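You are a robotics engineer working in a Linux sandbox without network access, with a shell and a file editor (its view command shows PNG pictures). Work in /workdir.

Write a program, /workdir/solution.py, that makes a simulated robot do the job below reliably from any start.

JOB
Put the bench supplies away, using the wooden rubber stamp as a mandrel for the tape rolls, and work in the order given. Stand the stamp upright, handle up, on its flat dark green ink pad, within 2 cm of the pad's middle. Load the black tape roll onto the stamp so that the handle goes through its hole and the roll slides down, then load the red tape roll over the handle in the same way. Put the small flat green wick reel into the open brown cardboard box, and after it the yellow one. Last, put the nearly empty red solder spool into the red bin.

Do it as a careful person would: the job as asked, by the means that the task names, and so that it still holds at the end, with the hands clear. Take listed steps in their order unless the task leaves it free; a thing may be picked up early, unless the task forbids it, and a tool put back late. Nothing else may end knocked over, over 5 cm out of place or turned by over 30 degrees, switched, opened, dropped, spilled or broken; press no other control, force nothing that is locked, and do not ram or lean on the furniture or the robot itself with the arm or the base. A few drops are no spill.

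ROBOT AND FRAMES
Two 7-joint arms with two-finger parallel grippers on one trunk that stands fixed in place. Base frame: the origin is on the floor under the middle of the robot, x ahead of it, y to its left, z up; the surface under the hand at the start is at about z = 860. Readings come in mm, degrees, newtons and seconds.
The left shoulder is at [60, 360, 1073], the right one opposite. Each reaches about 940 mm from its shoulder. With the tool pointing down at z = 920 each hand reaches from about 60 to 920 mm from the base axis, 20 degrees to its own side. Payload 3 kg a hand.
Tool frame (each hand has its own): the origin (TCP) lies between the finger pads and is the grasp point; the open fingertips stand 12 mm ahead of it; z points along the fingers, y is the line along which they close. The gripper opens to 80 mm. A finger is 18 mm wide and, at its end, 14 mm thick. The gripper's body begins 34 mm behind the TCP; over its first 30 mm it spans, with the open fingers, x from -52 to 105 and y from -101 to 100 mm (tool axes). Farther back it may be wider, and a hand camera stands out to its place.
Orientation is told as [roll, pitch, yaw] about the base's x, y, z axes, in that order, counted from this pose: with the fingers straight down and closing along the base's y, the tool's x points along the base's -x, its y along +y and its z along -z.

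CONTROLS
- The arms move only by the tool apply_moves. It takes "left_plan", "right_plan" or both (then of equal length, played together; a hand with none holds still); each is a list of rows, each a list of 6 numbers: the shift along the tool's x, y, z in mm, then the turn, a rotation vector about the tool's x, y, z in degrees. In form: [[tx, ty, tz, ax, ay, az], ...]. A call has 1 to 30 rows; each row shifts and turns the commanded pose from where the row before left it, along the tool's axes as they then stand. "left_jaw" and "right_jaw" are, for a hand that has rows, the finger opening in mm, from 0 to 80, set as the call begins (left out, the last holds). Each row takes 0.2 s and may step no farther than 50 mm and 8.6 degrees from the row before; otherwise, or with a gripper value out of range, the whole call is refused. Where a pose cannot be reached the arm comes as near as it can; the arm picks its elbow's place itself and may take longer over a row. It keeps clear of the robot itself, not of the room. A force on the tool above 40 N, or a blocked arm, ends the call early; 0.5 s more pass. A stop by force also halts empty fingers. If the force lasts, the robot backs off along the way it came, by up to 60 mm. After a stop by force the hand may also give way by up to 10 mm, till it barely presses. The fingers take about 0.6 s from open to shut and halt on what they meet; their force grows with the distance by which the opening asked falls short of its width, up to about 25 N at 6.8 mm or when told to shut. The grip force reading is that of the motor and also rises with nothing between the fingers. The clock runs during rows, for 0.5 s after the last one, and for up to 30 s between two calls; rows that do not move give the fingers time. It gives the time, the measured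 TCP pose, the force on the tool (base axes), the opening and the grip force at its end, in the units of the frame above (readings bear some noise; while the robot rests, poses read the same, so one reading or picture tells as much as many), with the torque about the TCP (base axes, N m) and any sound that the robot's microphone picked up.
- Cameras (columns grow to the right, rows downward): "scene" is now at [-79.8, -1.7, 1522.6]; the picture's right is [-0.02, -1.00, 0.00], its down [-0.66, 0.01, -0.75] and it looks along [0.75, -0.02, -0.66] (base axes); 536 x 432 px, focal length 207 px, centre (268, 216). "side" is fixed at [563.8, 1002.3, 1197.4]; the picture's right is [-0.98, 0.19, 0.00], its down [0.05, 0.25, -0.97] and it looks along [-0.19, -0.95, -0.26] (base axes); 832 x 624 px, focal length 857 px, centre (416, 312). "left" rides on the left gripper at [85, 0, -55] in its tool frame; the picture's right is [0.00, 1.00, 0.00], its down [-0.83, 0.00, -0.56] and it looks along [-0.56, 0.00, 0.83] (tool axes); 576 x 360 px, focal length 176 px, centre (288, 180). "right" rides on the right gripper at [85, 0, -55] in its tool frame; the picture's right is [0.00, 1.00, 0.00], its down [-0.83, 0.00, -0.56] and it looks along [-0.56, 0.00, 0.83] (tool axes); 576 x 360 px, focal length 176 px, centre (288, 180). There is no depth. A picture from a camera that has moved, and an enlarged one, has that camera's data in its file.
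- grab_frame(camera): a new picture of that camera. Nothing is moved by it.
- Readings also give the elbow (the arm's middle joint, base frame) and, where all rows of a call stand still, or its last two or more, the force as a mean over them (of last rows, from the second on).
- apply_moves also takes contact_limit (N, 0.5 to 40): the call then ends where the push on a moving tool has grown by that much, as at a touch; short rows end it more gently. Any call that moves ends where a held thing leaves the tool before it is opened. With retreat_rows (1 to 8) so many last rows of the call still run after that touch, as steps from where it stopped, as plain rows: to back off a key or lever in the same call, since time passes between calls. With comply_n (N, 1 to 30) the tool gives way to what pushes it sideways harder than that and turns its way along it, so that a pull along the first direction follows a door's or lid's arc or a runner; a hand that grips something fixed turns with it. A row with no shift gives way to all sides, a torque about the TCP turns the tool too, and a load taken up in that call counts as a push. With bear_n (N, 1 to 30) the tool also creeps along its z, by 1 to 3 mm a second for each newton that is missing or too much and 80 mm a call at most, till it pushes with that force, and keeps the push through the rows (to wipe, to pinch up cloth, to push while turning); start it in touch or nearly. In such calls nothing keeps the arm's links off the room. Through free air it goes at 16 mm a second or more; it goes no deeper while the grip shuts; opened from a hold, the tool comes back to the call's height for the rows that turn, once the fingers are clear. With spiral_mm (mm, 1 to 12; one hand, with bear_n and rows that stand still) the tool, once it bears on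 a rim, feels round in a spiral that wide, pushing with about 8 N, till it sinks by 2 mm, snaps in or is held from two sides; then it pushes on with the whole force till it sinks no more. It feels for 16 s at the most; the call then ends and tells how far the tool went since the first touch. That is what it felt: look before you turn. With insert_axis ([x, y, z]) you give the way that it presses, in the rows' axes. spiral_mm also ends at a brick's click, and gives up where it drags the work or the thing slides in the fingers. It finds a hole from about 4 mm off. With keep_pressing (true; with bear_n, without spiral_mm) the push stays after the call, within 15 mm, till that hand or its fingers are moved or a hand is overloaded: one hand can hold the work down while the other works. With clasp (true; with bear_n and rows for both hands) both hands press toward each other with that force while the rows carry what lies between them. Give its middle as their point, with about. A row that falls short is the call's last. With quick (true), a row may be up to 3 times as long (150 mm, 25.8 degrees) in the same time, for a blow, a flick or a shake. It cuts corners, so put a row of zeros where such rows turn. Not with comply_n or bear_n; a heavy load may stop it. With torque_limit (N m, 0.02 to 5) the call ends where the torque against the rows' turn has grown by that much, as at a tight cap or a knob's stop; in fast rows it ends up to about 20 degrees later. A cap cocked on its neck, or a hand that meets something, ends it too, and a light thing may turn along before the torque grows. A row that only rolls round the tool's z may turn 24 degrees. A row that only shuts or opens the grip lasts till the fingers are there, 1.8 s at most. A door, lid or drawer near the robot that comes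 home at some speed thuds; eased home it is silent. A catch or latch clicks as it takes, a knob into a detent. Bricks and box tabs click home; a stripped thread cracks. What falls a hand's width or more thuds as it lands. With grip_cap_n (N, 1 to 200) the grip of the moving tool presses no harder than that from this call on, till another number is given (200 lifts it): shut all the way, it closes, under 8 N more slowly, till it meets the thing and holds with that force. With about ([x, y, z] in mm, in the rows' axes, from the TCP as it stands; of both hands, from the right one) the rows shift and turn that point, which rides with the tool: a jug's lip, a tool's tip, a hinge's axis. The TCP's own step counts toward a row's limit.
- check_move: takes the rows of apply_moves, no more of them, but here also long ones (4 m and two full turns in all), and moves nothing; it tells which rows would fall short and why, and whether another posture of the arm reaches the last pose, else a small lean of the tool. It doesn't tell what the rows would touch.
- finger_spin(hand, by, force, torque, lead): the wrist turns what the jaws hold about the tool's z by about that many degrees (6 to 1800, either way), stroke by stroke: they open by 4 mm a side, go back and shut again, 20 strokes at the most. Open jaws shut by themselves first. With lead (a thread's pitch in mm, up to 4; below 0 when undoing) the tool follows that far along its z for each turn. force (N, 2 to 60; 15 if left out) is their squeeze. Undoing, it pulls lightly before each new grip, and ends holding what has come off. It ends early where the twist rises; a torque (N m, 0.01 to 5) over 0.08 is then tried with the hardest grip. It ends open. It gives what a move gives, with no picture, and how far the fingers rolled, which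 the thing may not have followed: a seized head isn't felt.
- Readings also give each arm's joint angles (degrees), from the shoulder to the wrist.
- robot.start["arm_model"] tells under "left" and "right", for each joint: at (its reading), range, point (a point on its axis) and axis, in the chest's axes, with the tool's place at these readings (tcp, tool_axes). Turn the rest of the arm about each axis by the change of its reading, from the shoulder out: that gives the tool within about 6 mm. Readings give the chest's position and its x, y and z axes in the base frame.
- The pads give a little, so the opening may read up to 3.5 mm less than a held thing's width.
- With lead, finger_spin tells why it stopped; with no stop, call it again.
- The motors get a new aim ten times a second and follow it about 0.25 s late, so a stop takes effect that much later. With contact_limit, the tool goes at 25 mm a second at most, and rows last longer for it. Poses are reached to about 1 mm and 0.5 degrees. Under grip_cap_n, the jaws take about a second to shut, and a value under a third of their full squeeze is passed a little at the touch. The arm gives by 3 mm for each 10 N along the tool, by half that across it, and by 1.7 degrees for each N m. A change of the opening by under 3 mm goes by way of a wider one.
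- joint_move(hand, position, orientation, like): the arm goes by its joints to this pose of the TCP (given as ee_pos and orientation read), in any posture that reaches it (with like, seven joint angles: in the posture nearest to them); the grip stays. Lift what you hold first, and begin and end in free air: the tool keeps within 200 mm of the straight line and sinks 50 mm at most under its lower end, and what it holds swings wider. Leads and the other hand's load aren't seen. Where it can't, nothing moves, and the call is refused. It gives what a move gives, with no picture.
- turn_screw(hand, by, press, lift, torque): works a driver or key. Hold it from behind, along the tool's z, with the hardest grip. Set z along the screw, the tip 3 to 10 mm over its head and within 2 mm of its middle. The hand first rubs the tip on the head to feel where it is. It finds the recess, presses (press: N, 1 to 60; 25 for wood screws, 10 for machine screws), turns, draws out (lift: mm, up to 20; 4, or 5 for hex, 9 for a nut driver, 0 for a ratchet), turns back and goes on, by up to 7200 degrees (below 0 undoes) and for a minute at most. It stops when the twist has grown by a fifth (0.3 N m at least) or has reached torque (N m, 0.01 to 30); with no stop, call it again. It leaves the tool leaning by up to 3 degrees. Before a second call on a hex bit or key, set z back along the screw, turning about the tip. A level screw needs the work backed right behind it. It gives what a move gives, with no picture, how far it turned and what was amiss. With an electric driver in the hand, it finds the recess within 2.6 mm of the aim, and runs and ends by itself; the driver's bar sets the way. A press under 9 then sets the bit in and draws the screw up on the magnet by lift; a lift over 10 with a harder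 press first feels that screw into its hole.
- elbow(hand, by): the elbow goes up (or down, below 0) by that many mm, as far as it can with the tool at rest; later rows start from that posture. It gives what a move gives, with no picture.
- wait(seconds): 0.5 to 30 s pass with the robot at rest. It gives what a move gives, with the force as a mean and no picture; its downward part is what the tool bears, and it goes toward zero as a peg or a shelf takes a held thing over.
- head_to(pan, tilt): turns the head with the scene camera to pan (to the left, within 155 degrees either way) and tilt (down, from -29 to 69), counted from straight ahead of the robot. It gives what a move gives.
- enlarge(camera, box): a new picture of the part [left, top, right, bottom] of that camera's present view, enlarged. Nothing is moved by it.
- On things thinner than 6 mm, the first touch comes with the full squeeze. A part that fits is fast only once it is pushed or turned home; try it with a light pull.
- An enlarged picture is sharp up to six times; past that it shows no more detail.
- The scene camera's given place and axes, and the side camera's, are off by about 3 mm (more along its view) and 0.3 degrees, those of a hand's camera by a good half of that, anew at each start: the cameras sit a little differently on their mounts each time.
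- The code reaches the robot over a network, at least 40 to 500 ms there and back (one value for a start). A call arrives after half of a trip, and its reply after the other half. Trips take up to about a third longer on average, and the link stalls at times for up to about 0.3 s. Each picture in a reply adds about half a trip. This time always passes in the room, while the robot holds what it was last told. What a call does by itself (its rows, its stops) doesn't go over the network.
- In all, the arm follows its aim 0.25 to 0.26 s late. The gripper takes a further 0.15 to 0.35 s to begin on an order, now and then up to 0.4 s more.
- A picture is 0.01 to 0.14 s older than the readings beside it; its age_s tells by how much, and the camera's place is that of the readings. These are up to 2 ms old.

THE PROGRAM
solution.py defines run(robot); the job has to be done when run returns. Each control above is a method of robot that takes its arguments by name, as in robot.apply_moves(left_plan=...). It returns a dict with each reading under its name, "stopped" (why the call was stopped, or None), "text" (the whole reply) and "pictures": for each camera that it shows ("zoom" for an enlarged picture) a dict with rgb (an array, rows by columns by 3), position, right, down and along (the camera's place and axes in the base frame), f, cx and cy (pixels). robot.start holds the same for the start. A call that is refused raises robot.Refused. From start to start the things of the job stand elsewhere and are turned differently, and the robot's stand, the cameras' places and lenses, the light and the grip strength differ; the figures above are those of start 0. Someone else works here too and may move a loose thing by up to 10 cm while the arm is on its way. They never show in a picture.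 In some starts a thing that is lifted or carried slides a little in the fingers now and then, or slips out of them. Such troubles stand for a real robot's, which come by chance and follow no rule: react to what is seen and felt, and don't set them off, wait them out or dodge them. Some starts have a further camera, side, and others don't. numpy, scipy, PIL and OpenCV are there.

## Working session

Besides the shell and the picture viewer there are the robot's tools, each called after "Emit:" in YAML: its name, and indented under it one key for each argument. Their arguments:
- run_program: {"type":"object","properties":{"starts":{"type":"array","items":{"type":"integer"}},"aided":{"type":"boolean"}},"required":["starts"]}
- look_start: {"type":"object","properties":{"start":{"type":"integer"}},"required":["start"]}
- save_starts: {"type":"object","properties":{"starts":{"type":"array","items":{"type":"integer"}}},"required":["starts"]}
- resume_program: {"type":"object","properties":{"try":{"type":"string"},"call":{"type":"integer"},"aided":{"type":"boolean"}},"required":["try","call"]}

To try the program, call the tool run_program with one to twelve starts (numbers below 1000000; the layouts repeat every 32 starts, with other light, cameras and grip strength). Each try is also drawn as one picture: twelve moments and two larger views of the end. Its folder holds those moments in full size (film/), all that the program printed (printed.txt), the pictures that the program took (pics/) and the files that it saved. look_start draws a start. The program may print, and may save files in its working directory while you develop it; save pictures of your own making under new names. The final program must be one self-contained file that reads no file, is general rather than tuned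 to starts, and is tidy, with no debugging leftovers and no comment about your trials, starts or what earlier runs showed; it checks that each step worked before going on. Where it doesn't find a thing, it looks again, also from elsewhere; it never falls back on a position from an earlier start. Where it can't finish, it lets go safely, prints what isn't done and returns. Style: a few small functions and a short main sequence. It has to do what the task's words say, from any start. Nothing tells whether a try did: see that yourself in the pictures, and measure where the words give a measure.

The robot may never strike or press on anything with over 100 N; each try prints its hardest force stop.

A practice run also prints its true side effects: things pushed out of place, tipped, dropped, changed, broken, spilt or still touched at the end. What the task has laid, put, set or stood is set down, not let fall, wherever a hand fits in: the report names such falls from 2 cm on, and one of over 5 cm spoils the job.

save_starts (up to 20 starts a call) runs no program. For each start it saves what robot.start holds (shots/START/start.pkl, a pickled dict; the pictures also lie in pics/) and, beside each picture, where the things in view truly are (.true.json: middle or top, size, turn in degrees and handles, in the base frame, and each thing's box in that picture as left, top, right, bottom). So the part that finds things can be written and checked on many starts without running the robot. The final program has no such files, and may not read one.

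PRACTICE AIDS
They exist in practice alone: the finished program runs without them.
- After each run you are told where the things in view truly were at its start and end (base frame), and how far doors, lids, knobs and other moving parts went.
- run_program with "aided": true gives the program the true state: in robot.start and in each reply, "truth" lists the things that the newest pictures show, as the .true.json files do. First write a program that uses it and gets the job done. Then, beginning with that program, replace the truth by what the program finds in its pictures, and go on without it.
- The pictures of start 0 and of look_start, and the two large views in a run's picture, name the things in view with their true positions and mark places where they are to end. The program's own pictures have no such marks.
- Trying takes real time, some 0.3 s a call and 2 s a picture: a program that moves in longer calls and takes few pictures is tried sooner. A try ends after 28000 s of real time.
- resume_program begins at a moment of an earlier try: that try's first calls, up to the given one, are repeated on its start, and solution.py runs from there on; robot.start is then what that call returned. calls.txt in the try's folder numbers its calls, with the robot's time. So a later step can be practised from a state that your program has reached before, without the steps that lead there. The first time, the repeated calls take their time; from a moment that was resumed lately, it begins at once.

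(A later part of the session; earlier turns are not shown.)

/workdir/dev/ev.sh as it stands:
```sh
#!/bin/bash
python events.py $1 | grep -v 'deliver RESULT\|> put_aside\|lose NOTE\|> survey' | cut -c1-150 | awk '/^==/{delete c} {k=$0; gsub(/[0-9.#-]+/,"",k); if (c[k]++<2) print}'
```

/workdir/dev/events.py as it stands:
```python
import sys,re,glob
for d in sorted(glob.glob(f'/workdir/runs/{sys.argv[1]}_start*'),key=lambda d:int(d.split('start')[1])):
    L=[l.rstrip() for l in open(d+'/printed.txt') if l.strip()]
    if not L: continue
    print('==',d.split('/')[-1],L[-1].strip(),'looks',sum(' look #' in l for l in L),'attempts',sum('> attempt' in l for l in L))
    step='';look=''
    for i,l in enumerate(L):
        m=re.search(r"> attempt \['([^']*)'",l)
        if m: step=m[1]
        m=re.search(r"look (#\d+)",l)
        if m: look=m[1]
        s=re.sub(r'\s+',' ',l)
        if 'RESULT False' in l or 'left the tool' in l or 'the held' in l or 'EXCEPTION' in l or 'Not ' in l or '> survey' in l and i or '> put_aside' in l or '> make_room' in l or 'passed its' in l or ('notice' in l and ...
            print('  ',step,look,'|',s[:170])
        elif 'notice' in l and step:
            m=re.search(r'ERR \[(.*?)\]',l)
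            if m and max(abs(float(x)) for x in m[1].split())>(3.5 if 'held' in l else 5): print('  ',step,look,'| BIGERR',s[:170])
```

Emit:
run_program:
  starts: [97,100,107,110]
  aided: true

```text
start 97: the program ran to its end; ended at 517 s after 309 calls; force stops 0; side effects: none; picture: runs/023_start97/film.png
truly, at the start (base frame, mm): rubber stamp middle [698.0, -29.0, 890.0], turned -63.0 degrees; ink pad middle [676.0, 78.0, 865.0], turned -119.0 degrees; insulating tape middle [581.0, 230.0, 869.0], turned 132.0 degrees; insulating tape middle [695.0, 265.0, 869.0], turned -86.0 degrees; desoldering wick reel middle [598.0, -35.0, 864.0], turned -4.0 degrees; shipping box middle [657.0, -161.0, 880.0], turned -145.0 degrees; desoldering wick reel middle [497.0, -82.0, 864.0], turned 31.0 degrees; nearly empty solder spool middle [476.0, -257.0, 881.0], turned -149.0 degrees; reject bin middle [561.0, -464.0, 877.0], turned -160.0 degrees; hold-down bar middle [808.0, 141.0, 944.0], slid to -0.1 (shut 0.0, open 14.0); belt switch middle [775.0, -395.0, 924.0], turned to 50.0 degrees (shut 0.0, open 100.0); stopper switch middle [775.0, -450.0, 924.0], turned to 0.0 degrees (shut 0.0, open 90.0); solar panel middle [872.0, 143.0, 918.0], turned -90.0 degrees; clamp switch middle [775.0, -505.0, 924.0], turned to 0.0 degrees (shut 0.0, open 90.0); soldering pallet middle [872.0, 143.0, 914.0], turned -90.0 degrees; reset button middle [775.0, -560.0, 917.0], slid to -0.0 (shut 0.0, open 4.0)
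truly, at the end (base frame, mm): rubber stamp middle [674.0, 79.0, 900.0], turned -61.0 degrees; ink pad middle [676.0, 78.0, 865.0], turned -119.0 degrees; insulating tape middle [672.0, 80.0, 893.0], turned 129.0 degrees; insulating tape middle [677.0, 79.0, 912.0], turned -78.0 degrees; desoldering wick reel middle [658.0, -161.0, 868.0], turned 12.0 degrees; shipping box middle [657.0, -161.0, 880.0], turned -145.0 degrees; desoldering wick reel middle [657.0, -159.0, 877.0], turned 28.0 degrees; nearly empty solder spool middle [570.0, -492.0, 885.0], turned 102.0 degrees; reject bin middle [569.0, -492.0, 877.0], turned -162.0 degrees; clamp switch middle [775.0, -505.0, 924.0], turned to 0.0 degrees (shut 0.0, open 90.0); stopper switch middle [775.0, -450.0, 924.0], turned to 0.0 degrees (shut 0.0, open 90.0); belt switch middle [775.0, -395.0, 924.0], turned to 50.0 degrees (shut 0.0, open 100.0); reset button middle [775.0, -560.0, 917.0], slid to -0.0 (shut 0.0, open 4.0); main switch middle [775.0, -615.0, 923.0], turned to 90.0 degrees (shut 0.0, open 90.0)
truly, parts that move: hold-down bar slides from 0 (shut) to 14 (open) mm: -0.1 at the start, -0.1 to -0.1 on the way, -0.1 at the end; belt switch turns from 0 (shut) to 100 (open) degrees: 50 at the start, 50 to 50 on the way, 50 at the end; stopper switch turns from 0 (shut) to 90 (open) degrees: 0 at the start, 0 to 0 on the way, 0 at the end; clamp switch turns from 0 (shut) to 90 (open) degrees: 0 at the start, 0 to 0 on the way, 0 at the end; reset button slides from 0 (shut) to 4 (open) mm: -0 at the start, -0 to -0 on the way, -0 at the end; main switch turns from 0 (shut) to 90 (open) degrees: 90 at the start, 90 to 90 on the way, 90 at the end; emergency stop button slides from 0 (shut) to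 8 (open) mm: 0 at the start, 0 to 0 on the way, 0 at the end; dross drawer slides from 0 (shut) to 42 (open) mm: 0 at the start, 0 to 0 on the way, 0 at the end

start 100: the program ran to its end; ended at 698 s after 482 calls; force stops 0; side effects: insulating tape was dropped, not set down; picture: runs/023_start100/film.png
truly, at the start (base frame, mm): rubber stamp middle [541.0, 24.0, 890.0], turned 147.0 degrees; ink pad middle [692.0, -16.0, 865.0], turned 69.0 degrees; insulating tape middle [605.0, 299.0, 869.0], turned 86.0 degrees; insulating tape middle [588.0, 408.0, 869.0], turned -46.0 degrees; desoldering wick reel middle [613.0, 108.0, 864.0], turned -32.0 degrees; shipping box middle [726.0, -148.0, 880.0], turned -2.0 degrees; desoldering wick reel middle [606.0, -3.0, 864.0], turned 164.0 degrees; nearly empty solder spool middle [541.0, -321.0, 881.0], turned 70.0 degrees; reject bin middle [711.0, -317.0, 877.0], turned 105.0 degrees; hold-down bar middle [858.0, 191.0, 944.0], slid to -0.1 (shut 0.0, open 14.0)
truly, at the end (base frame, mm): rubber stamp middle [533.0, 49.0, 891.0], turned -160.0 degrees; ink pad middle [692.0, -16.0, 865.0], turned 69.0 degrees; insulating tape middle [537.0, 56.0, 881.0], turned 154.0 degrees; insulating tape middle [728.0, -28.0, 876.0], turned -27.0 degrees; desoldering wick reel middle [613.0, 108.0, 864.0], turned -32.0 degrees; shipping box middle [726.0, -148.0, 880.0], turned -2.0 degrees; desoldering wick reel middle [606.0, -3.0, 864.0], turned 164.0 degrees; nearly empty solder spool middle [541.0, -321.0, 881.0], turned 70.0 degrees; reject bin middle [711.0, -317.0, 877.0], turned 105.0 degrees
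truly, parts that move: hold-down bar slides from 0 (shut) to 14 (open) mm: -0.1 at the start, -0.1 to -0.1 on the way, -0.1 at the end; stopper switch turns from 0 (shut) to 90 (open) degrees: 0 at the start, 0 to 0 on the way, 0 at the end; belt switch turns from 0 (shut) to 100 (open) degrees: 50 at the start, 50 to 50 on the way, 50 at the end; clamp switch turns from 0 (shut) to 90 (open) degrees: 0 at the start, 0 to 0 on the way, 0 at the end; reset button slides from 0 (shut) to 4 (open) mm: -0 at the start, -0 to -0 on the way, -0 at the end; main switch turns from 0 (shut) to 90 (open) degrees: 90 at the start, 90 to 90 on the way, 90 at the end; dross drawer slides from 0 (shut) to 42 (open) mm: 0 at the start, 0 to 0 on the way, 0 at the end; rear brass brush turns from 0 (shut) to 360 (open) degrees: 0 at the start, 0 to 0 on the way, 0 at the end

start 107: the program ran to its end; ended at 257 s after 153 calls; force stops 0; side effects: none; picture: runs/023_start107/film.png
truly, at the start (base frame, mm): rubber stamp middle [476.0, 27.0, 890.0], turned 119.0 degrees; ink pad middle [661.0, 121.0, 865.0], turned 154.0 degrees; insulating tape middle [640.0, 260.0, 869.0], turned -110.0 degrees; insulating tape middle [477.0, 147.0, 869.0], turned 91.0 degrees; desoldering wick reel middle [694.0, 15.0, 864.0], turned 21.0 degrees; shipping box middle [644.0, -225.0, 880.0], turned -50.0 degrees; desoldering wick reel middle [557.0, -51.0, 864.0], turned -96.0 degrees; nearly empty solder spool middle [603.0, -366.0, 881.0], turned 96.0 degrees; reject bin middle [530.0, -469.0, 877.0], turned 89.0 degrees; hold-down bar middle [808.0, 191.0, 944.0], slid to -0.1 (shut 0.0, open 14.0); solar panel middle [872.0, 193.0, 918.0], turned -90.0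 degrees; soldering pallet middle [872.0, 193.0, 914.0], turned -90.0 degrees; belt switch middle [775.0, -345.0, 924.0], turned to 50.0 degrees (shut 0.0, open 100.0); stopper switch middle [775.0, -400.0, 924.0], turned to 0.0 degrees (shut 0.0, open 90.0); clamp switch middle [775.0, -455.0, 924.0], turned to 0.0 degrees (shut 0.0, open 90.0)
truly, at the end (base frame, mm): rubber stamp middle [662.0, 120.0, 900.0], turned 102.0 degrees; ink pad middle [661.0, 121.0, 865.0], turned 154.0 degrees; insulating tape middle [660.0, 120.0, 893.0], turned -90.0 degrees; insulating tape middle [664.0, 120.0, 912.0], turned 92.0 degrees; desoldering wick reel middle [642.0, -226.0, 868.0], turned 60.0 degrees; shipping box middle [644.0, -225.0, 880.0], turned -50.0 degrees; desoldering wick reel middle [643.0, -225.0, 877.0], turned -70.0 degrees; nearly empty solder spool middle [530.0, -469.0, 885.0], turned 101.0 degrees; reject bin middle [530.0, -469.0, 877.0], turned 89.0 degrees; clamp switch middle [775.0, -455.0, 924.0], turned to 0.0 degrees (shut 0.0, open 90.0); reset button middle [775.0, -510.0, 917.0], slid to -0.0 (shut 0.0, open 4.0); stopper switch middle [775.0, -400.0, 924.0], turned to 0.0 degrees (shut 0.0, open 90.0); main switch middle [775.0, -565.0, 923.0], turned to 90.0 degrees (shut 0.0, open 90.0); emergency stop button middle [775.0, -630.0, 939.0], slid to 0.0 (shut 0.0, open 8.0); belt switch middle [775.0, -345.0, 924.0], turned to 50.0 degrees (shut 0.0, open 100.0)
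truly, parts that move: hold-down bar slides from 0 (shut) to 14 (open) mm: -0.1 at the start, -0.1 to -0.1 on the way, -0.1 at the end; belt switch turns from 0 (shut) to 100 (open) degrees: 50 at the start, 50 to 50 on the way, 50 at the end; stopper switch turns from 0 (shut) to 90 (open) degrees: 0 at the start, 0 to 0 on the way, 0 at the end; clamp switch turns from 0 (shut) to 90 (open) degrees: 0 at the start, 0 to 0 on the way, 0 at the end; reset button slides from 0 (shut) to 4 (open) mm: -0 at the start, -0 to -0 on the way, -0 at the end; main switch turns from 0 (shut) to 90 (open) degrees: 90 at the start, 90 to 90 on the way, 90 at the end; emergency stop button slides from 0 (shut) to 8 (open) mm: 0 at the start, 0 to 0 on the way, 0 at the end; dross drawer slides from 0 (shut) to 42 (open) mm: 0 at the start, 0 to 0 on the way, 0 at the end

start 110: the program ran to its end; ended at 225 s after 156 calls; force stops 0; side effects: none; picture: runs/023_start110/film.png
truly, at the start (base frame, mm): rubber stamp middle [644.0, 26.0, 890.0], turned -64.0 degrees; ink pad middle [570.0, 58.0, 865.0], turned 148.0 degrees; insulating tape middle [609.0, 219.0, 869.0], turned 69.0 degrees; insulating tape middle [501.0, 409.0, 869.0], turned -108.0 degrees; desoldering wick reel middle [494.0, -129.0, 864.0], turned 47.0 degrees; shipping box middle [590.0, -379.0, 880.0], turned 50.0 degrees; desoldering wick reel middle [529.0, -245.0, 864.0], turned -166.0 degrees; nearly empty solder spool middle [450.0, -341.0, 881.0], turned 171.0 degrees; reject bin middle [430.0, -479.0, 877.0], turned -161.0 degrees; hold-down bar middle [758.0, 191.0, 944.0], slid to -0.1 (shut 0.0, open 14.0); solar panel middle [822.0, 193.0, 918.0], turned -90.0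 degrees; soldering pallet middle [822.0, 193.0, 914.0], turned -90.0 degrees; belt switch middle [725.0, -345.0, 924.0], turned to 50.0 degrees (shut 0.0, open 100.0); stopper switch middle [725.0, -400.0, 924.0], turned to 0.0 degrees (shut 0.0, open 90.0); clamp switch middle [725.0, -455.0, 924.0], turned to 0.0 degrees (shut 0.0, open 90.0); reset button middle [725.0, -510.0, 917.0], slid to -0.0 (shut 0.0, open 4.0)
truly, at the end (base frame, mm): rubber stamp middle [568.0, 59.0, 900.0], turned -66.0 degrees; ink pad middle [570.0, 58.0, 865.0], turned 148.0 degrees; insulating tape middle [569.0, 60.0, 893.0], turned 70.0 degrees; insulating tape middle [568.0, 58.0, 912.0], turned -109.0 degrees; desoldering wick reel middle [589.0, -379.0, 868.0], turned 33.0 degrees; shipping box middle [590.0, -379.0, 880.0], turned 50.0 degrees; desoldering wick reel middle [591.0, -379.0, 877.0], turned -174.0 degrees; nearly empty solder spool middle [430.0, -479.0, 885.0], turned 162.0 degrees; reject bin middle [430.0, -479.0, 877.0], turned -161.0 degrees; clamp switch middle [725.0, -455.0, 924.0], turned to 0.0 degrees (shut 0.0, open 90.0); reset button middle [725.0, -510.0, 917.0], slid to -0.0 (shut 0.0, open 4.0); stopper switch middle [725.0, -400.0, 924.0], turned to 0.0 degrees (shut 0.0, open 90.0); main switch middle [725.0, -565.0, 923.0], turned to 90.0 degrees (shut 0.0, open 90.0); emergency stop button middle [725.0, -630.0, 939.0], slid to 0.0 (shut 0.0, open 8.0); belt switch middle [725.0, -345.0, 924.0], turned to 50.0 degrees (shut 0.0, open 100.0)
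truly, parts that move: hold-down bar slides from 0 (shut) to 14 (open) mm: -0.1 at the start, -0.1 to -0.1 on the way, -0.1 at the end; belt switch turns from 0 (shut) to 100 (open) degrees: 50 at the start, 50 to 50 on the way, 50 at the end; stopper switch turns from 0 (shut) to 90 (open) degrees: 0 at the start, 0 to 0 on the way, 0 at the end; clamp switch turns from 0 (shut) to 90 (open) degrees: 0 at the start, 0 to 0 on the way, 0 at the end; reset button slides from 0 (shut) to 4 (open) mm: -0 at the start, -0 to -0 on the way, -0 at the end; main switch turns from 0 (shut) to 90 (open) degrees: 90 at the start, 90 to 90 on the way, 90 at the end; emergency stop button slides from 0 (shut) to 8 (open) mm: 0 at the start, 0 to 0 on the way, 0 at the end; dross drawer slides from 0 (shut) to 42 (open) mm: 0 at the start, 0 to 0 on the way, 0 at the end
```

```bash
cd /workdir/dev; ./ev.sh 023
```

```text
== 023_start97 517.0  END cpu 76 looks 62 attempts 7
   stamp #4 |  33.9 NOTE belief shifted ['pad'] [-58. 41.]
   black tape #13 |  75.1 NOTE belief shifted ['pad', 'stamp'] [-14. -39.]
   red tape #21 |  114.6 NOTE belief shifted ['pad', 'stamp', 'black tape'] [ 23. -44.]
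   red tape #22 |  119.4 notice stamp False q 0.00 [699. 34.6 900.5 0. 0. 131.2] ERR [ 25. -44.4 0.5] tilt 0/0
   red tape #26 | BIGERR  137.3 notice (aside) stamp ERR [ 6.2 -0.2 0.5] tilt 0/0
   green reel #29 |  159.1 NOTE belief shifted ['box'] [-1. 72.]
   green reel #30 |  162.8 notice box False q 0.00 [659.1 -92.4 880. 0. 0. 35.1] ERR [ 2.1 68.6 0. ] tilt 0/0
   green reel #31 | BIGERR  169.3 notice (aside) box ERR [25.1 -5. 0. ] tilt 0/0
   green reel #31 | BIGERR  169.3 notice box True q 0.79 [ 681.7 -165.5 880. 0. -0. 126.7] ERR [24.7 -4.5 0. ] tilt 0/0
   green reel #32 | BIGERR  169.3 notice (aside) box ERR [24.9 -4.9 0. ] tilt 0/0
   green reel #32 | BIGERR  169.3 notice box True q 0.80 [ 682. -166. 880. 0. -0. 126.1] ERR [25. -5. 0.] tilt 0/0
   yellow reel #40 |  208.1 NOTE belief shifted ['box', 'green reel'] [-38. 70.]
   yellow reel #41 |  212.3 notice box False q 0.00 [ 622.1 -93.7 880. 0. 0. -144.4] ERR [-34.9 67.3 0. ] tilt 0/0
   spool #49 |  254.9 NOTE belief shifted ['bin'] [ 1. -58.]
   spool #50 |  259.4 notice_held spool False q 0.57 off [ 1.2 -0. 21. ] pitch -0.2 ERR [-0.3 -1.9 1.6] tilt 1/0
   spool #51 |  261.2 notice_held spool False q 0.58 off [ 1.2 -0. 21. ] pitch -0.2 ERR [-0.1 -0.2 0.6] tilt 1/0
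   spool #53 |  271.3 set_down RESULT False []
   spool #53 |  277.4 set_down RESULT False []
== 023_start100 698.3  END cpu 208 looks 72 attempts 14
   stamp #4 |  25.4 NOTE belief shifted ['pad'] [-44. -60.]
   black tape #15 |  68.4 NOTE belief shifted ['pad', 'stamp'] [43. 39.]
   black tape #16 |  74.4 notice stamp False q 0.87 [735.5 24.1 900.5 0. 0. 137.4] ERR [43.5 40.1 0.5] tilt 0/0
   red tape #23 |  104.9 NOTE belief shifted ['pad', 'stamp', 'black tape'] [67. -4.]
   red tape #26 |  132.4 move l [759.3 -20.4 962.5 0. -9.8 -21.5] err [-21. 47.8 -0.3 -0.3 0.1 -27.2] gap 0.0 F [-1.1, -0.5, 0.7] {'step': 30} JOINTS 
   red tape #31 |  160.4 notice stamp False q 0.00 [759.4 -20.5 900.5 0. 0. 145. ] ERR [65.4 0.5 0.5] tilt 0/0
   red tape #31 |  160.4 notice_stack stamp RESULT False
   red tape #32 |  164.6 notice stamp False q 0.00 [759.4 -20.5 900.5 0. 0. 145. ] ERR [65.4 0.5 0.5] tilt 0/0
   red tape #32 |  164.6 notice_stack stamp RESULT False
   red tape #34 |  290.5 unwind NOTE right [ 429. -481. 1171. -0. 0. -0.] [6.9, -33.4, -19.9, 134.2, -11.1, 77.7, -7.3] None
   red tape #35 |  290.5 notice red tape False q 0.40 [748.7 -35.3 869.5 -0. 0. 4.6] ERR [ 12.7 -8.3 -20.5] tilt 0/58
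   red tape #35 | BIGERR  290.5 notice black tape True q 0.77 [713.3 17. 869.5 0. 0. 23.7] ERR [ 25.3 34. -23.5] tilt 0/0
   red tape #35 | BIGERR  290.5 notice stamp True q 0.84 [723.1 24.7 888.8 141.9 52.2 176.1] ERR [ 33.1 45.7 -11.2] tilt 119/0
   red tape #36 |  315.8 notice red tape False q 0.57 [748.7 -35.3 869.5 -0. 0. 4.6] ERR [ 12.7 -8.3 -20.5] tilt 0/58
   red tape #37 | BIGERR  325.6 notice red tape True q 0.59 [721.1 -24.9 891.3 88. 0. 82.9] ERR [-14.9 2.1 1.3] tilt 88/58
   stamp #37 |  325.6 pick RESULT False ['stamp']
   stamp #37 |  325.6 > make_room ['stamp']
   stamp #38 | BIGERR  338.8 notice stamp True q 0.81 [686.4 -18. 917.5 0.4 9.2 136.1] ERR [-3.6 3. 17.5] tilt 9/0
   stamp #39 | BIGERR  344.2 notice stamp True q 0.00 [687.6 -23. 910.1 -4.3 16.7 135.7] ERR [-2.4 -2. 10.1] tilt 17/0
   stamp #41 | BIGERR  353.4 notice stamp True q 0.71 [693.1 -21.7 910.8 1.7 -4.3 145.4] ERR [ 3.1 -0.7 10.8] tilt 5/0
   stamp #42 | BIGERR  353.4 notice stamp True q 0.72 [693.1 -21.5 910.8 1.7 -5. 145.1] ERR [ 3.1 -0.5 10.8] tilt 5/0
   stamp #42 |  362.5 pick RESULT False ['stamp']
   stamp #50 |  420.5 notice_held stamp False q 0.50 off [-0.7 0. 19.9] pitch 6.9 ERR [-8.7 1.6 2. ] tilt 0/37
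   stamp #51 |  421.8 notice_held stamp False q 0.49 off [-0.7 0. 19.9] pitch 6.9 ERR [-9.3 1.6 2. ] tilt 0/37
   stamp #52 |  423.0 notice_held stamp False q 0.50 off [-0.7 0. 19.9] pitch 6.9 ERR [-9. 1.5 1.6] tilt 0/37
   stamp #53 |  424.3 notice_held stamp False q 0.49 off [-0.7 0. 19.9] pitch 6.9 ERR [-8.8 1.6 2.3] tilt 1/36
   stamp #53 |  436.3 set_down RESULT False []
   stamp #53 |  441.8 set_down RESULT False []
   stamp #58 |  623.3 > make_room ['stamp']
   stamp #60 | BIGERR  636.6 notice stamp True q 0.79 [ 540.3 48.9 886.1 -178.6 -12.3 -84.1] ERR [ 5.3 3.9 -3.9] tilt 168/0
   stamp #64 | BIGERR  667.2 notice stamp True q 0.63 [538.6 59.3 890. 0. -0. -41.4] ERR [ 5.6 10.3 -1. ] tilt 0/11
   stamp #65 | BIGERR  667.2 notice stamp True q 0.64 [537.5 59.1 890. 0. 0. 142.9] ERR [ 4.5 10.1 -1. ] tilt 0/11
   stamp #69 | BIGERR  686.5 notice stamp True q 0.67 [ 528.9 51.8 876.2 180. 79. -172.9] ERR [ -4.1 2.8 -14.8] tilt 101/11
   stamp #70 | BIGERR  691.7 notice stamp True q 0.60 [ 536.7 55. 889. -162.4 -0.2 -140.9] ERR [ 3.7 6. -2. ] tilt 162/11
   stamp #71 | Not done: stamp to pad
   stamp #71 | Not done: black tape to stamp
   stamp #71 | Not done: red tape to stamp
   stamp #71 | Not done: green reel to box
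   stamp #71 | Not done: yellow reel to box
   stamp #71 | Not done: spool to bin
== 023_start107 256.4  END cpu 49 looks 52 attempts 6
   stamp #4 |  34.0 NOTE belief shifted ['pad'] [-28. -74.]
   black tape #13 |  69.5 NOTE belief shifted ['pad', 'stamp'] [-12. 54.]
   red tape #21 |  106.4 NOTE belief shifted ['pad', 'stamp', 'black tape'] [-35. -88.]
   red tape #22 |  111.1 notice stamp False q 0.00 [627.4 33.1 900.5 0. 0. -59.7] ERR [-34.6 -86.9 0.5] tilt 0/0
   green reel #29 |  153.6 NOTE belief shifted ['box'] [36. 36.]
   yellow reel #38 |  193.9 NOTE belief shifted ['box', 'green reel'] [-49. 84.]
   spool #46 |  232.0 NOTE belief shifted ['bin'] [ 41. -61.]
== 023_start110 224.7  END cpu 47 looks 53 attempts 6
   stamp #5 |  32.2 NOTE belief shifted ['pad'] [-42. 46.]
   black tape #14 |  63.2 NOTE belief shifted ['pad', 'stamp'] [ 41. -16.]
   black tape #15 |  67.3 notice stamp False q 0.97 [611.2 42.7 900.5 0. 0. 115.4] ERR [ 43.2 -16.3 0.5] tilt 0/0
   red tape #22 |  93.4 NOTE belief shifted ['pad', 'stamp', 'black tape'] [-36. -52.]
   red tape #23 |  98.7 notice stamp False q 0.00 [533.8 6.6 900.5 0. 0. 131.2] ERR [-34.2 -52.4 0.5] tilt 0/0
   red tape #23 |  98.7 notice_stack stamp RESULT False
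   red tape #24 |  102.6 notice stamp False q 0.00 [533.8 6.6 900.5 0. 0. 131.2] ERR [-34.2 -52.4 0.5] tilt 0/0
   green reel #31 |  134.7 NOTE belief shifted ['box'] [-23. 96.]
   yellow reel #39 |  171.4 NOTE belief shifted ['box', 'green reel'] [16. 91.]
   spool #47 | BIGERR  200.2 notice (aside) bin ERR [ 1.7 -5.5 0.5] tilt 0/0
   spool #47 |  203.0 NOTE belief shifted ['bin'] [34. 39.]
```

```bash
cd /workdir/dev; ls; cat build.sh; wc -l parts/*; ./ev.sh 023 | head -80
```

```text
E.pkl
aided1.py
build.sh
common.py
conv.py
ed.py
ev.sh
events.py
exp.py
fix.py
lib.py
m1.png
m2.png
m3.png
mont.py
moved.py
o1.txt
o2.txt
parts
parts_v1
parts_v2
show.py
showlog.py
slips.py
stats.py
stress.py
t1.py
t2.py
t3.py
t_black.py
t_cal.py
t_check.py
t_close.py
t_dims.py
t_fit.py
t_free.py
t_glob.py
t_held.py
t_hid.py
t_opt.py
t_panel.py
t_plan.py
t_stamp.py
t_tune.py
t_unsure.py
worlds.pkl
#!/bin/bash
# build.sh [final | "['stamp', ...]" seed]
cd /workdir/dev
if [ "$1" = final ]; then cat parts/[a-y]_*.py > ../solution.py; else cat parts/[a-z]_*.py | sed "s/^_DROPS = \[\]/_DROPS = ${1:-[]}/; s/^_SEED = 0/_SEED = ${2:-0}/" > ../solution.py; fi
python -c "import ast;ast.parse(open('/workdir/solution.py').read())" && wc -l ../solution.py
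  188 parts/a_shapes.py
  179 parts/b_vision.py
  173 parts/c_hand.py
  155 parts/d_cell.py
  311 parts/e_job.py
  114 parts/z_debug.py
 1120 total
== 023_start97 517.0  END cpu 76 looks 62 attempts 7
   stamp #4 |  33.9 NOTE belief shifted ['pad'] [-58. 41.]
   black tape #13 |  75.1 NOTE belief shifted ['pad', 'stamp'] [-14. -39.]
   red tape #21 |  114.6 NOTE belief shifted ['pad', 'stamp', 'black tape'] [ 23. -44.]
   red tape #22 |  119.4 notice stamp False q 0.00 [699. 34.6 900.5 0. 0. 131.2] ERR [ 25. -44.4 0.5] tilt 0/0
   red tape #26 | BIGERR  137.3 notice (aside) stamp ERR [ 6.2 -0.2 0.5] tilt 0/0
   green reel #29 |  159.1 NOTE belief shifted ['box'] [-1. 72.]
   green reel #30 |  162.8 notice box False q 0.00 [659.1 -92.4 880. 0. 0. 35.1] ERR [ 2.1 68.6 0. ] tilt 0/0
   green reel #31 | BIGERR  169.3 notice (aside) box ERR [25.1 -5. 0. ] tilt 0/0
   green reel #31 | BIGERR  169.3 notice box True q 0.79 [ 681.7 -165.5 880. 0. -0. 126.7] ERR [24.7 -4.5 0. ] tilt 0/0
   green reel #32 | BIGERR  169.3 notice (aside) box ERR [24.9 -4.9 0. ] tilt 0/0
   green reel #32 | BIGERR  169.3 notice box True q 0.80 [ 682. -166. 880. 0. -0. 126.1] ERR [25. -5. 0.] tilt 0/0
   yellow reel #40 |  208.1 NOTE belief shifted ['box', 'green reel'] [-38. 70.]
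   yellow reel #41 |  212.3 notice box False q 0.00 [ 622.1 -93.7 880. 0. 0. -144.4] ERR [-34.9 67.3 0. ] tilt 0/0
   spool #49 |  254.9 NOTE belief shifted ['bin'] [ 1. -58.]
   spool #50 |  259.4 notice_held spool False q 0.57 off [ 1.2 -0. 21. ] pitch -0.2 ERR [-0.3 -1.9 1.6] tilt 1/0
   spool #51 |  261.2 notice_held spool False q 0.58 off [ 1.2 -0. 21. ] pitch -0.2 ERR [-0.1 -0.2 0.6] tilt 1/0
   spool #53 |  271.3 set_down RESULT False []
   spool #53 |  277.4 set_down RESULT False []
== 023_start100 698.3  END cpu 208 looks 72 attempts 14
   stamp #4 |  25.4 NOTE belief shifted ['pad'] [-44. -60.]
   black tape #15 |  68.4 NOTE belief shifted ['pad', 'stamp'] [43. 39.]
   black tape #16 |  74.4 notice stamp False q 0.87 [735.5 24.1 900.5 0. 0. 137.4] ERR [43.5 40.1 0.5] tilt 0/0
   red tape #23 |  104.9 NOTE belief shifted ['pad', 'stamp', 'black tape'] [67. -4.]
   red tape #26 |  132.4 move l [759.3 -20.4 962.5 0. -9.8 -21.5] err [-21. 47.8 -0.3 -0.3 0.1 -27.2] gap 0.0 F [-1.1, -0.5, 0.7] {'step': 30} JOINTS 
   red tape #31 |  160.4 notice stamp False q 0.00 [759.4 -20.5 900.5 0. 0. 145. ] ERR [65.4 0.5 0.5] tilt 0/0
   red tape #31 |  160.4 notice_stack stamp RESULT False
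   red tape #32 |  164.6 notice stamp False q 0.00 [759.4 -20.5 900.5 0. 0. 145. ] ERR [65.4 0.5 0.5] tilt 0/0
   red tape #32 |  164.6 notice_stack stamp RESULT False
   red tape #34 |  290.5 unwind NOTE right [ 429. -481. 1171. -0. 0. -0.] [6.9, -33.4, -19.9, 134.2, -11.1, 77.7, -7.3] None
   red tape #35 |  290.5 notice red tape False q 0.40 [748.7 -35.3 869.5 -0. 0. 4.6] ERR [ 12.7 -8.3 -20.5] tilt 0/58
   red tape #35 | BIGERR  290.5 notice black tape True q 0.77 [713.3 17. 869.5 0. 0. 23.7] ERR [ 25.3 34. -23.5] tilt 0/0
   red tape #35 | BIGERR  290.5 notice stamp True q 0.84 [723.1 24.7 888.8 141.9 52.2 176.1] ERR [ 33.1 45.7 -11.2] tilt 119/0
   red tape #36 |  315.8 notice red tape False q 0.57 [748.7 -35.3 869.5 -0. 0. 4.6] ERR [ 12.7 -8.3 -20.5] tilt 0/58
   red tape #37 | BIGERR  325.6 notice red tape True q 0.59 [721.1 -24.9 891.3 88. 0. 82.9] ERR [-14.9 2.1 1.3] tilt 88/58
   stamp #37 |  325.6 pick RESULT False ['stamp']
   stamp #37 |  325.6 > make_room ['stamp']
   stamp #38 | BIGERR  338.8 notice stamp True q 0.81 [686.4 -18. 917.5 0.4 9.2 136.1] ERR [-3.6 3. 17.5] tilt 9/0
   stamp #39 | BIGERR  344.2 notice stamp True q 0.00 [687.6 -23. 910.1 -4.3 16.7 135.7] ERR [-2.4 -2. 10.1] tilt 17/0
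   stamp #41 | BIGERR  353.4 notice stamp True q 0.71 [693.1 -21.7 910.8 1.7 -4.3 145.4] ERR [ 3.1 -0.7 10.8] tilt 5/0
   stamp #42 | BIGERR  353.4 notice stamp True q 0.72 [693.1 -21.5 910.8 1.7 -5. 145.1] ERR [ 3.1 -0.5 10.8] tilt 5/0
   stamp #42 |  362.5 pick RESULT False ['stamp']
   stamp #50 |  420.5 notice_held stamp False q 0.50 off [-0.7 0. 19.9] pitch 6.9 ERR [-8.7 1.6 2. ] tilt 0/37
   stamp #51 |  421.8 notice_held stamp False q 0.49 off [-0.7 0. 19.9] pitch 6.9 ERR [-9.3 1.6 2. ] tilt 0/37
   stamp #52 |  423.0 notice_held stamp False q 0.50 off [-0.7 0. 19.9] pitch 6.9 ERR [-9. 1.5 1.6] tilt 0/37
   stamp #53 |  424.3 notice_held stamp False q 0.49 off [-0.7 0. 19.9] pitch 6.9 ERR [-8.8 1.6 2.3] tilt 1/36
   stamp #53 |  436.3 set_down RESULT False []
   stamp #53 |  441.8 set_down RESULT False []
   stamp #58 |  623.3 > make_room ['stamp']
   stamp #60 | BIGERR  636.6 notice stamp True q 0.79 [ 540.3 48.9 886.1 -178.6 -12.3 -84.1] ERR [ 5.3 3.9 -3.9] tilt 168/0
   stamp #64 | BIGERR  667.2 notice stamp True q 0.63 [538.6 59.3 890. 0. -0. -41.4] ERR [ 5.6 10.3 -1. ] tilt 0/11
   stamp #65 | BIGERR  667.2 notice stamp True q 0.64 [537.5 59.1 890. 0. 0. 142.9] ERR [ 4.5 10.1 -1. ] tilt 0/11
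   stamp #69 | BIGERR  686.5 notice stamp True q 0.67 [ 528.9 51.8 876.2 180. 79. -172.9] ERR [ -4.1 2.8 -14.8] tilt 101/11
   stamp #70 | BIGERR  691.7 notice stamp True q 0.60 [ 536.7 55. 889. -162.4 -0.2 -140.9] ERR [ 3.7 6. -2. ] tilt 162/11
   stamp #71 | Not done: stamp to pad
   stamp #71 | Not done: black tape to stamp
   stamp #71 | Not done: red tape to stamp
   stamp #71 | Not done: green reel to box
   stamp #71 | Not done: yellow reel to box
   stamp #71 | Not done: spool to bin
== 023_start107 256.4  END cpu 49 looks 52 attempts 6
   stamp #4 |  34.0 NOTE belief shifted ['pad'] [-28. -74.]
   black tape #13 |  69.5 NOTE belief shifted ['pad', 'stamp'] [-12. 54.]
   red tape #21 |  106.4 NOTE belief shifted ['pad', 'stamp', 'black tape'] [-35. -88.]
   red tape #22 |  111.1 notice stamp False q 0.00 [627.4 33.1 900.5 0. 0. -59.7] ERR [-34.6 -86.9 0.5] tilt 0/0
   green reel #29 |  153.6 NOTE belief shifted ['box'] [36. 36.]
   yellow reel #38 |  193.9 NOTE belief shifted ['box', 'green reel'] [-49. 84.]
   spool #46 |  232.0 NOTE belief shifted ['bin'] [ 41. -61.]
== 023_start110 224.7  END cpu 47 looks 53 attempts 6
   stamp #5 |  32.2 NOTE belief shifted ['pad'] [-42. 46.]
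   black tape #14 |  63.2 NOTE belief shifted ['pad', 'stamp'] [ 41. -16.]
   black tape #15 |  67.3 notice stamp False q 0.97 [611.2 42.7 900.5 0. 0. 115.4] ERR [ 43.2 -16.3 0.5] tilt 0/0
   red tape #22 |  93.4 NOTE belief shifted ['pad', 'stamp', 'black tape'] [-36. -52.]
   red tape #23 |  98.7 notice stamp False q 0.00 [533.8 6.6 900.5 0. 0. 131.2] ERR [-34.2 -52.4 0.5] tilt 0/0
   red tape #23 |  98.7 notice_stack stamp RESULT False
   red tape #24 |  102.6 notice stamp False q 0.00 [533.8 6.6 900.5 0. 0. 131.2] ERR [-34.2 -52.4 0.5] tilt 0/0
   green reel #31 |  134.7 NOTE belief shifted ['box'] [-23. 96.]
   yellow reel #39 |  171.4 NOTE belief shifted ['box', 'green reel'] [16. 91.]
   spool #47 | BIGERR  200.2 notice (aside) bin ERR [ 1.7 -5.5 0.5] tilt 0/0
   spool #47 |  203.0 NOTE belief shifted ['bin'] [34. 39.]
```

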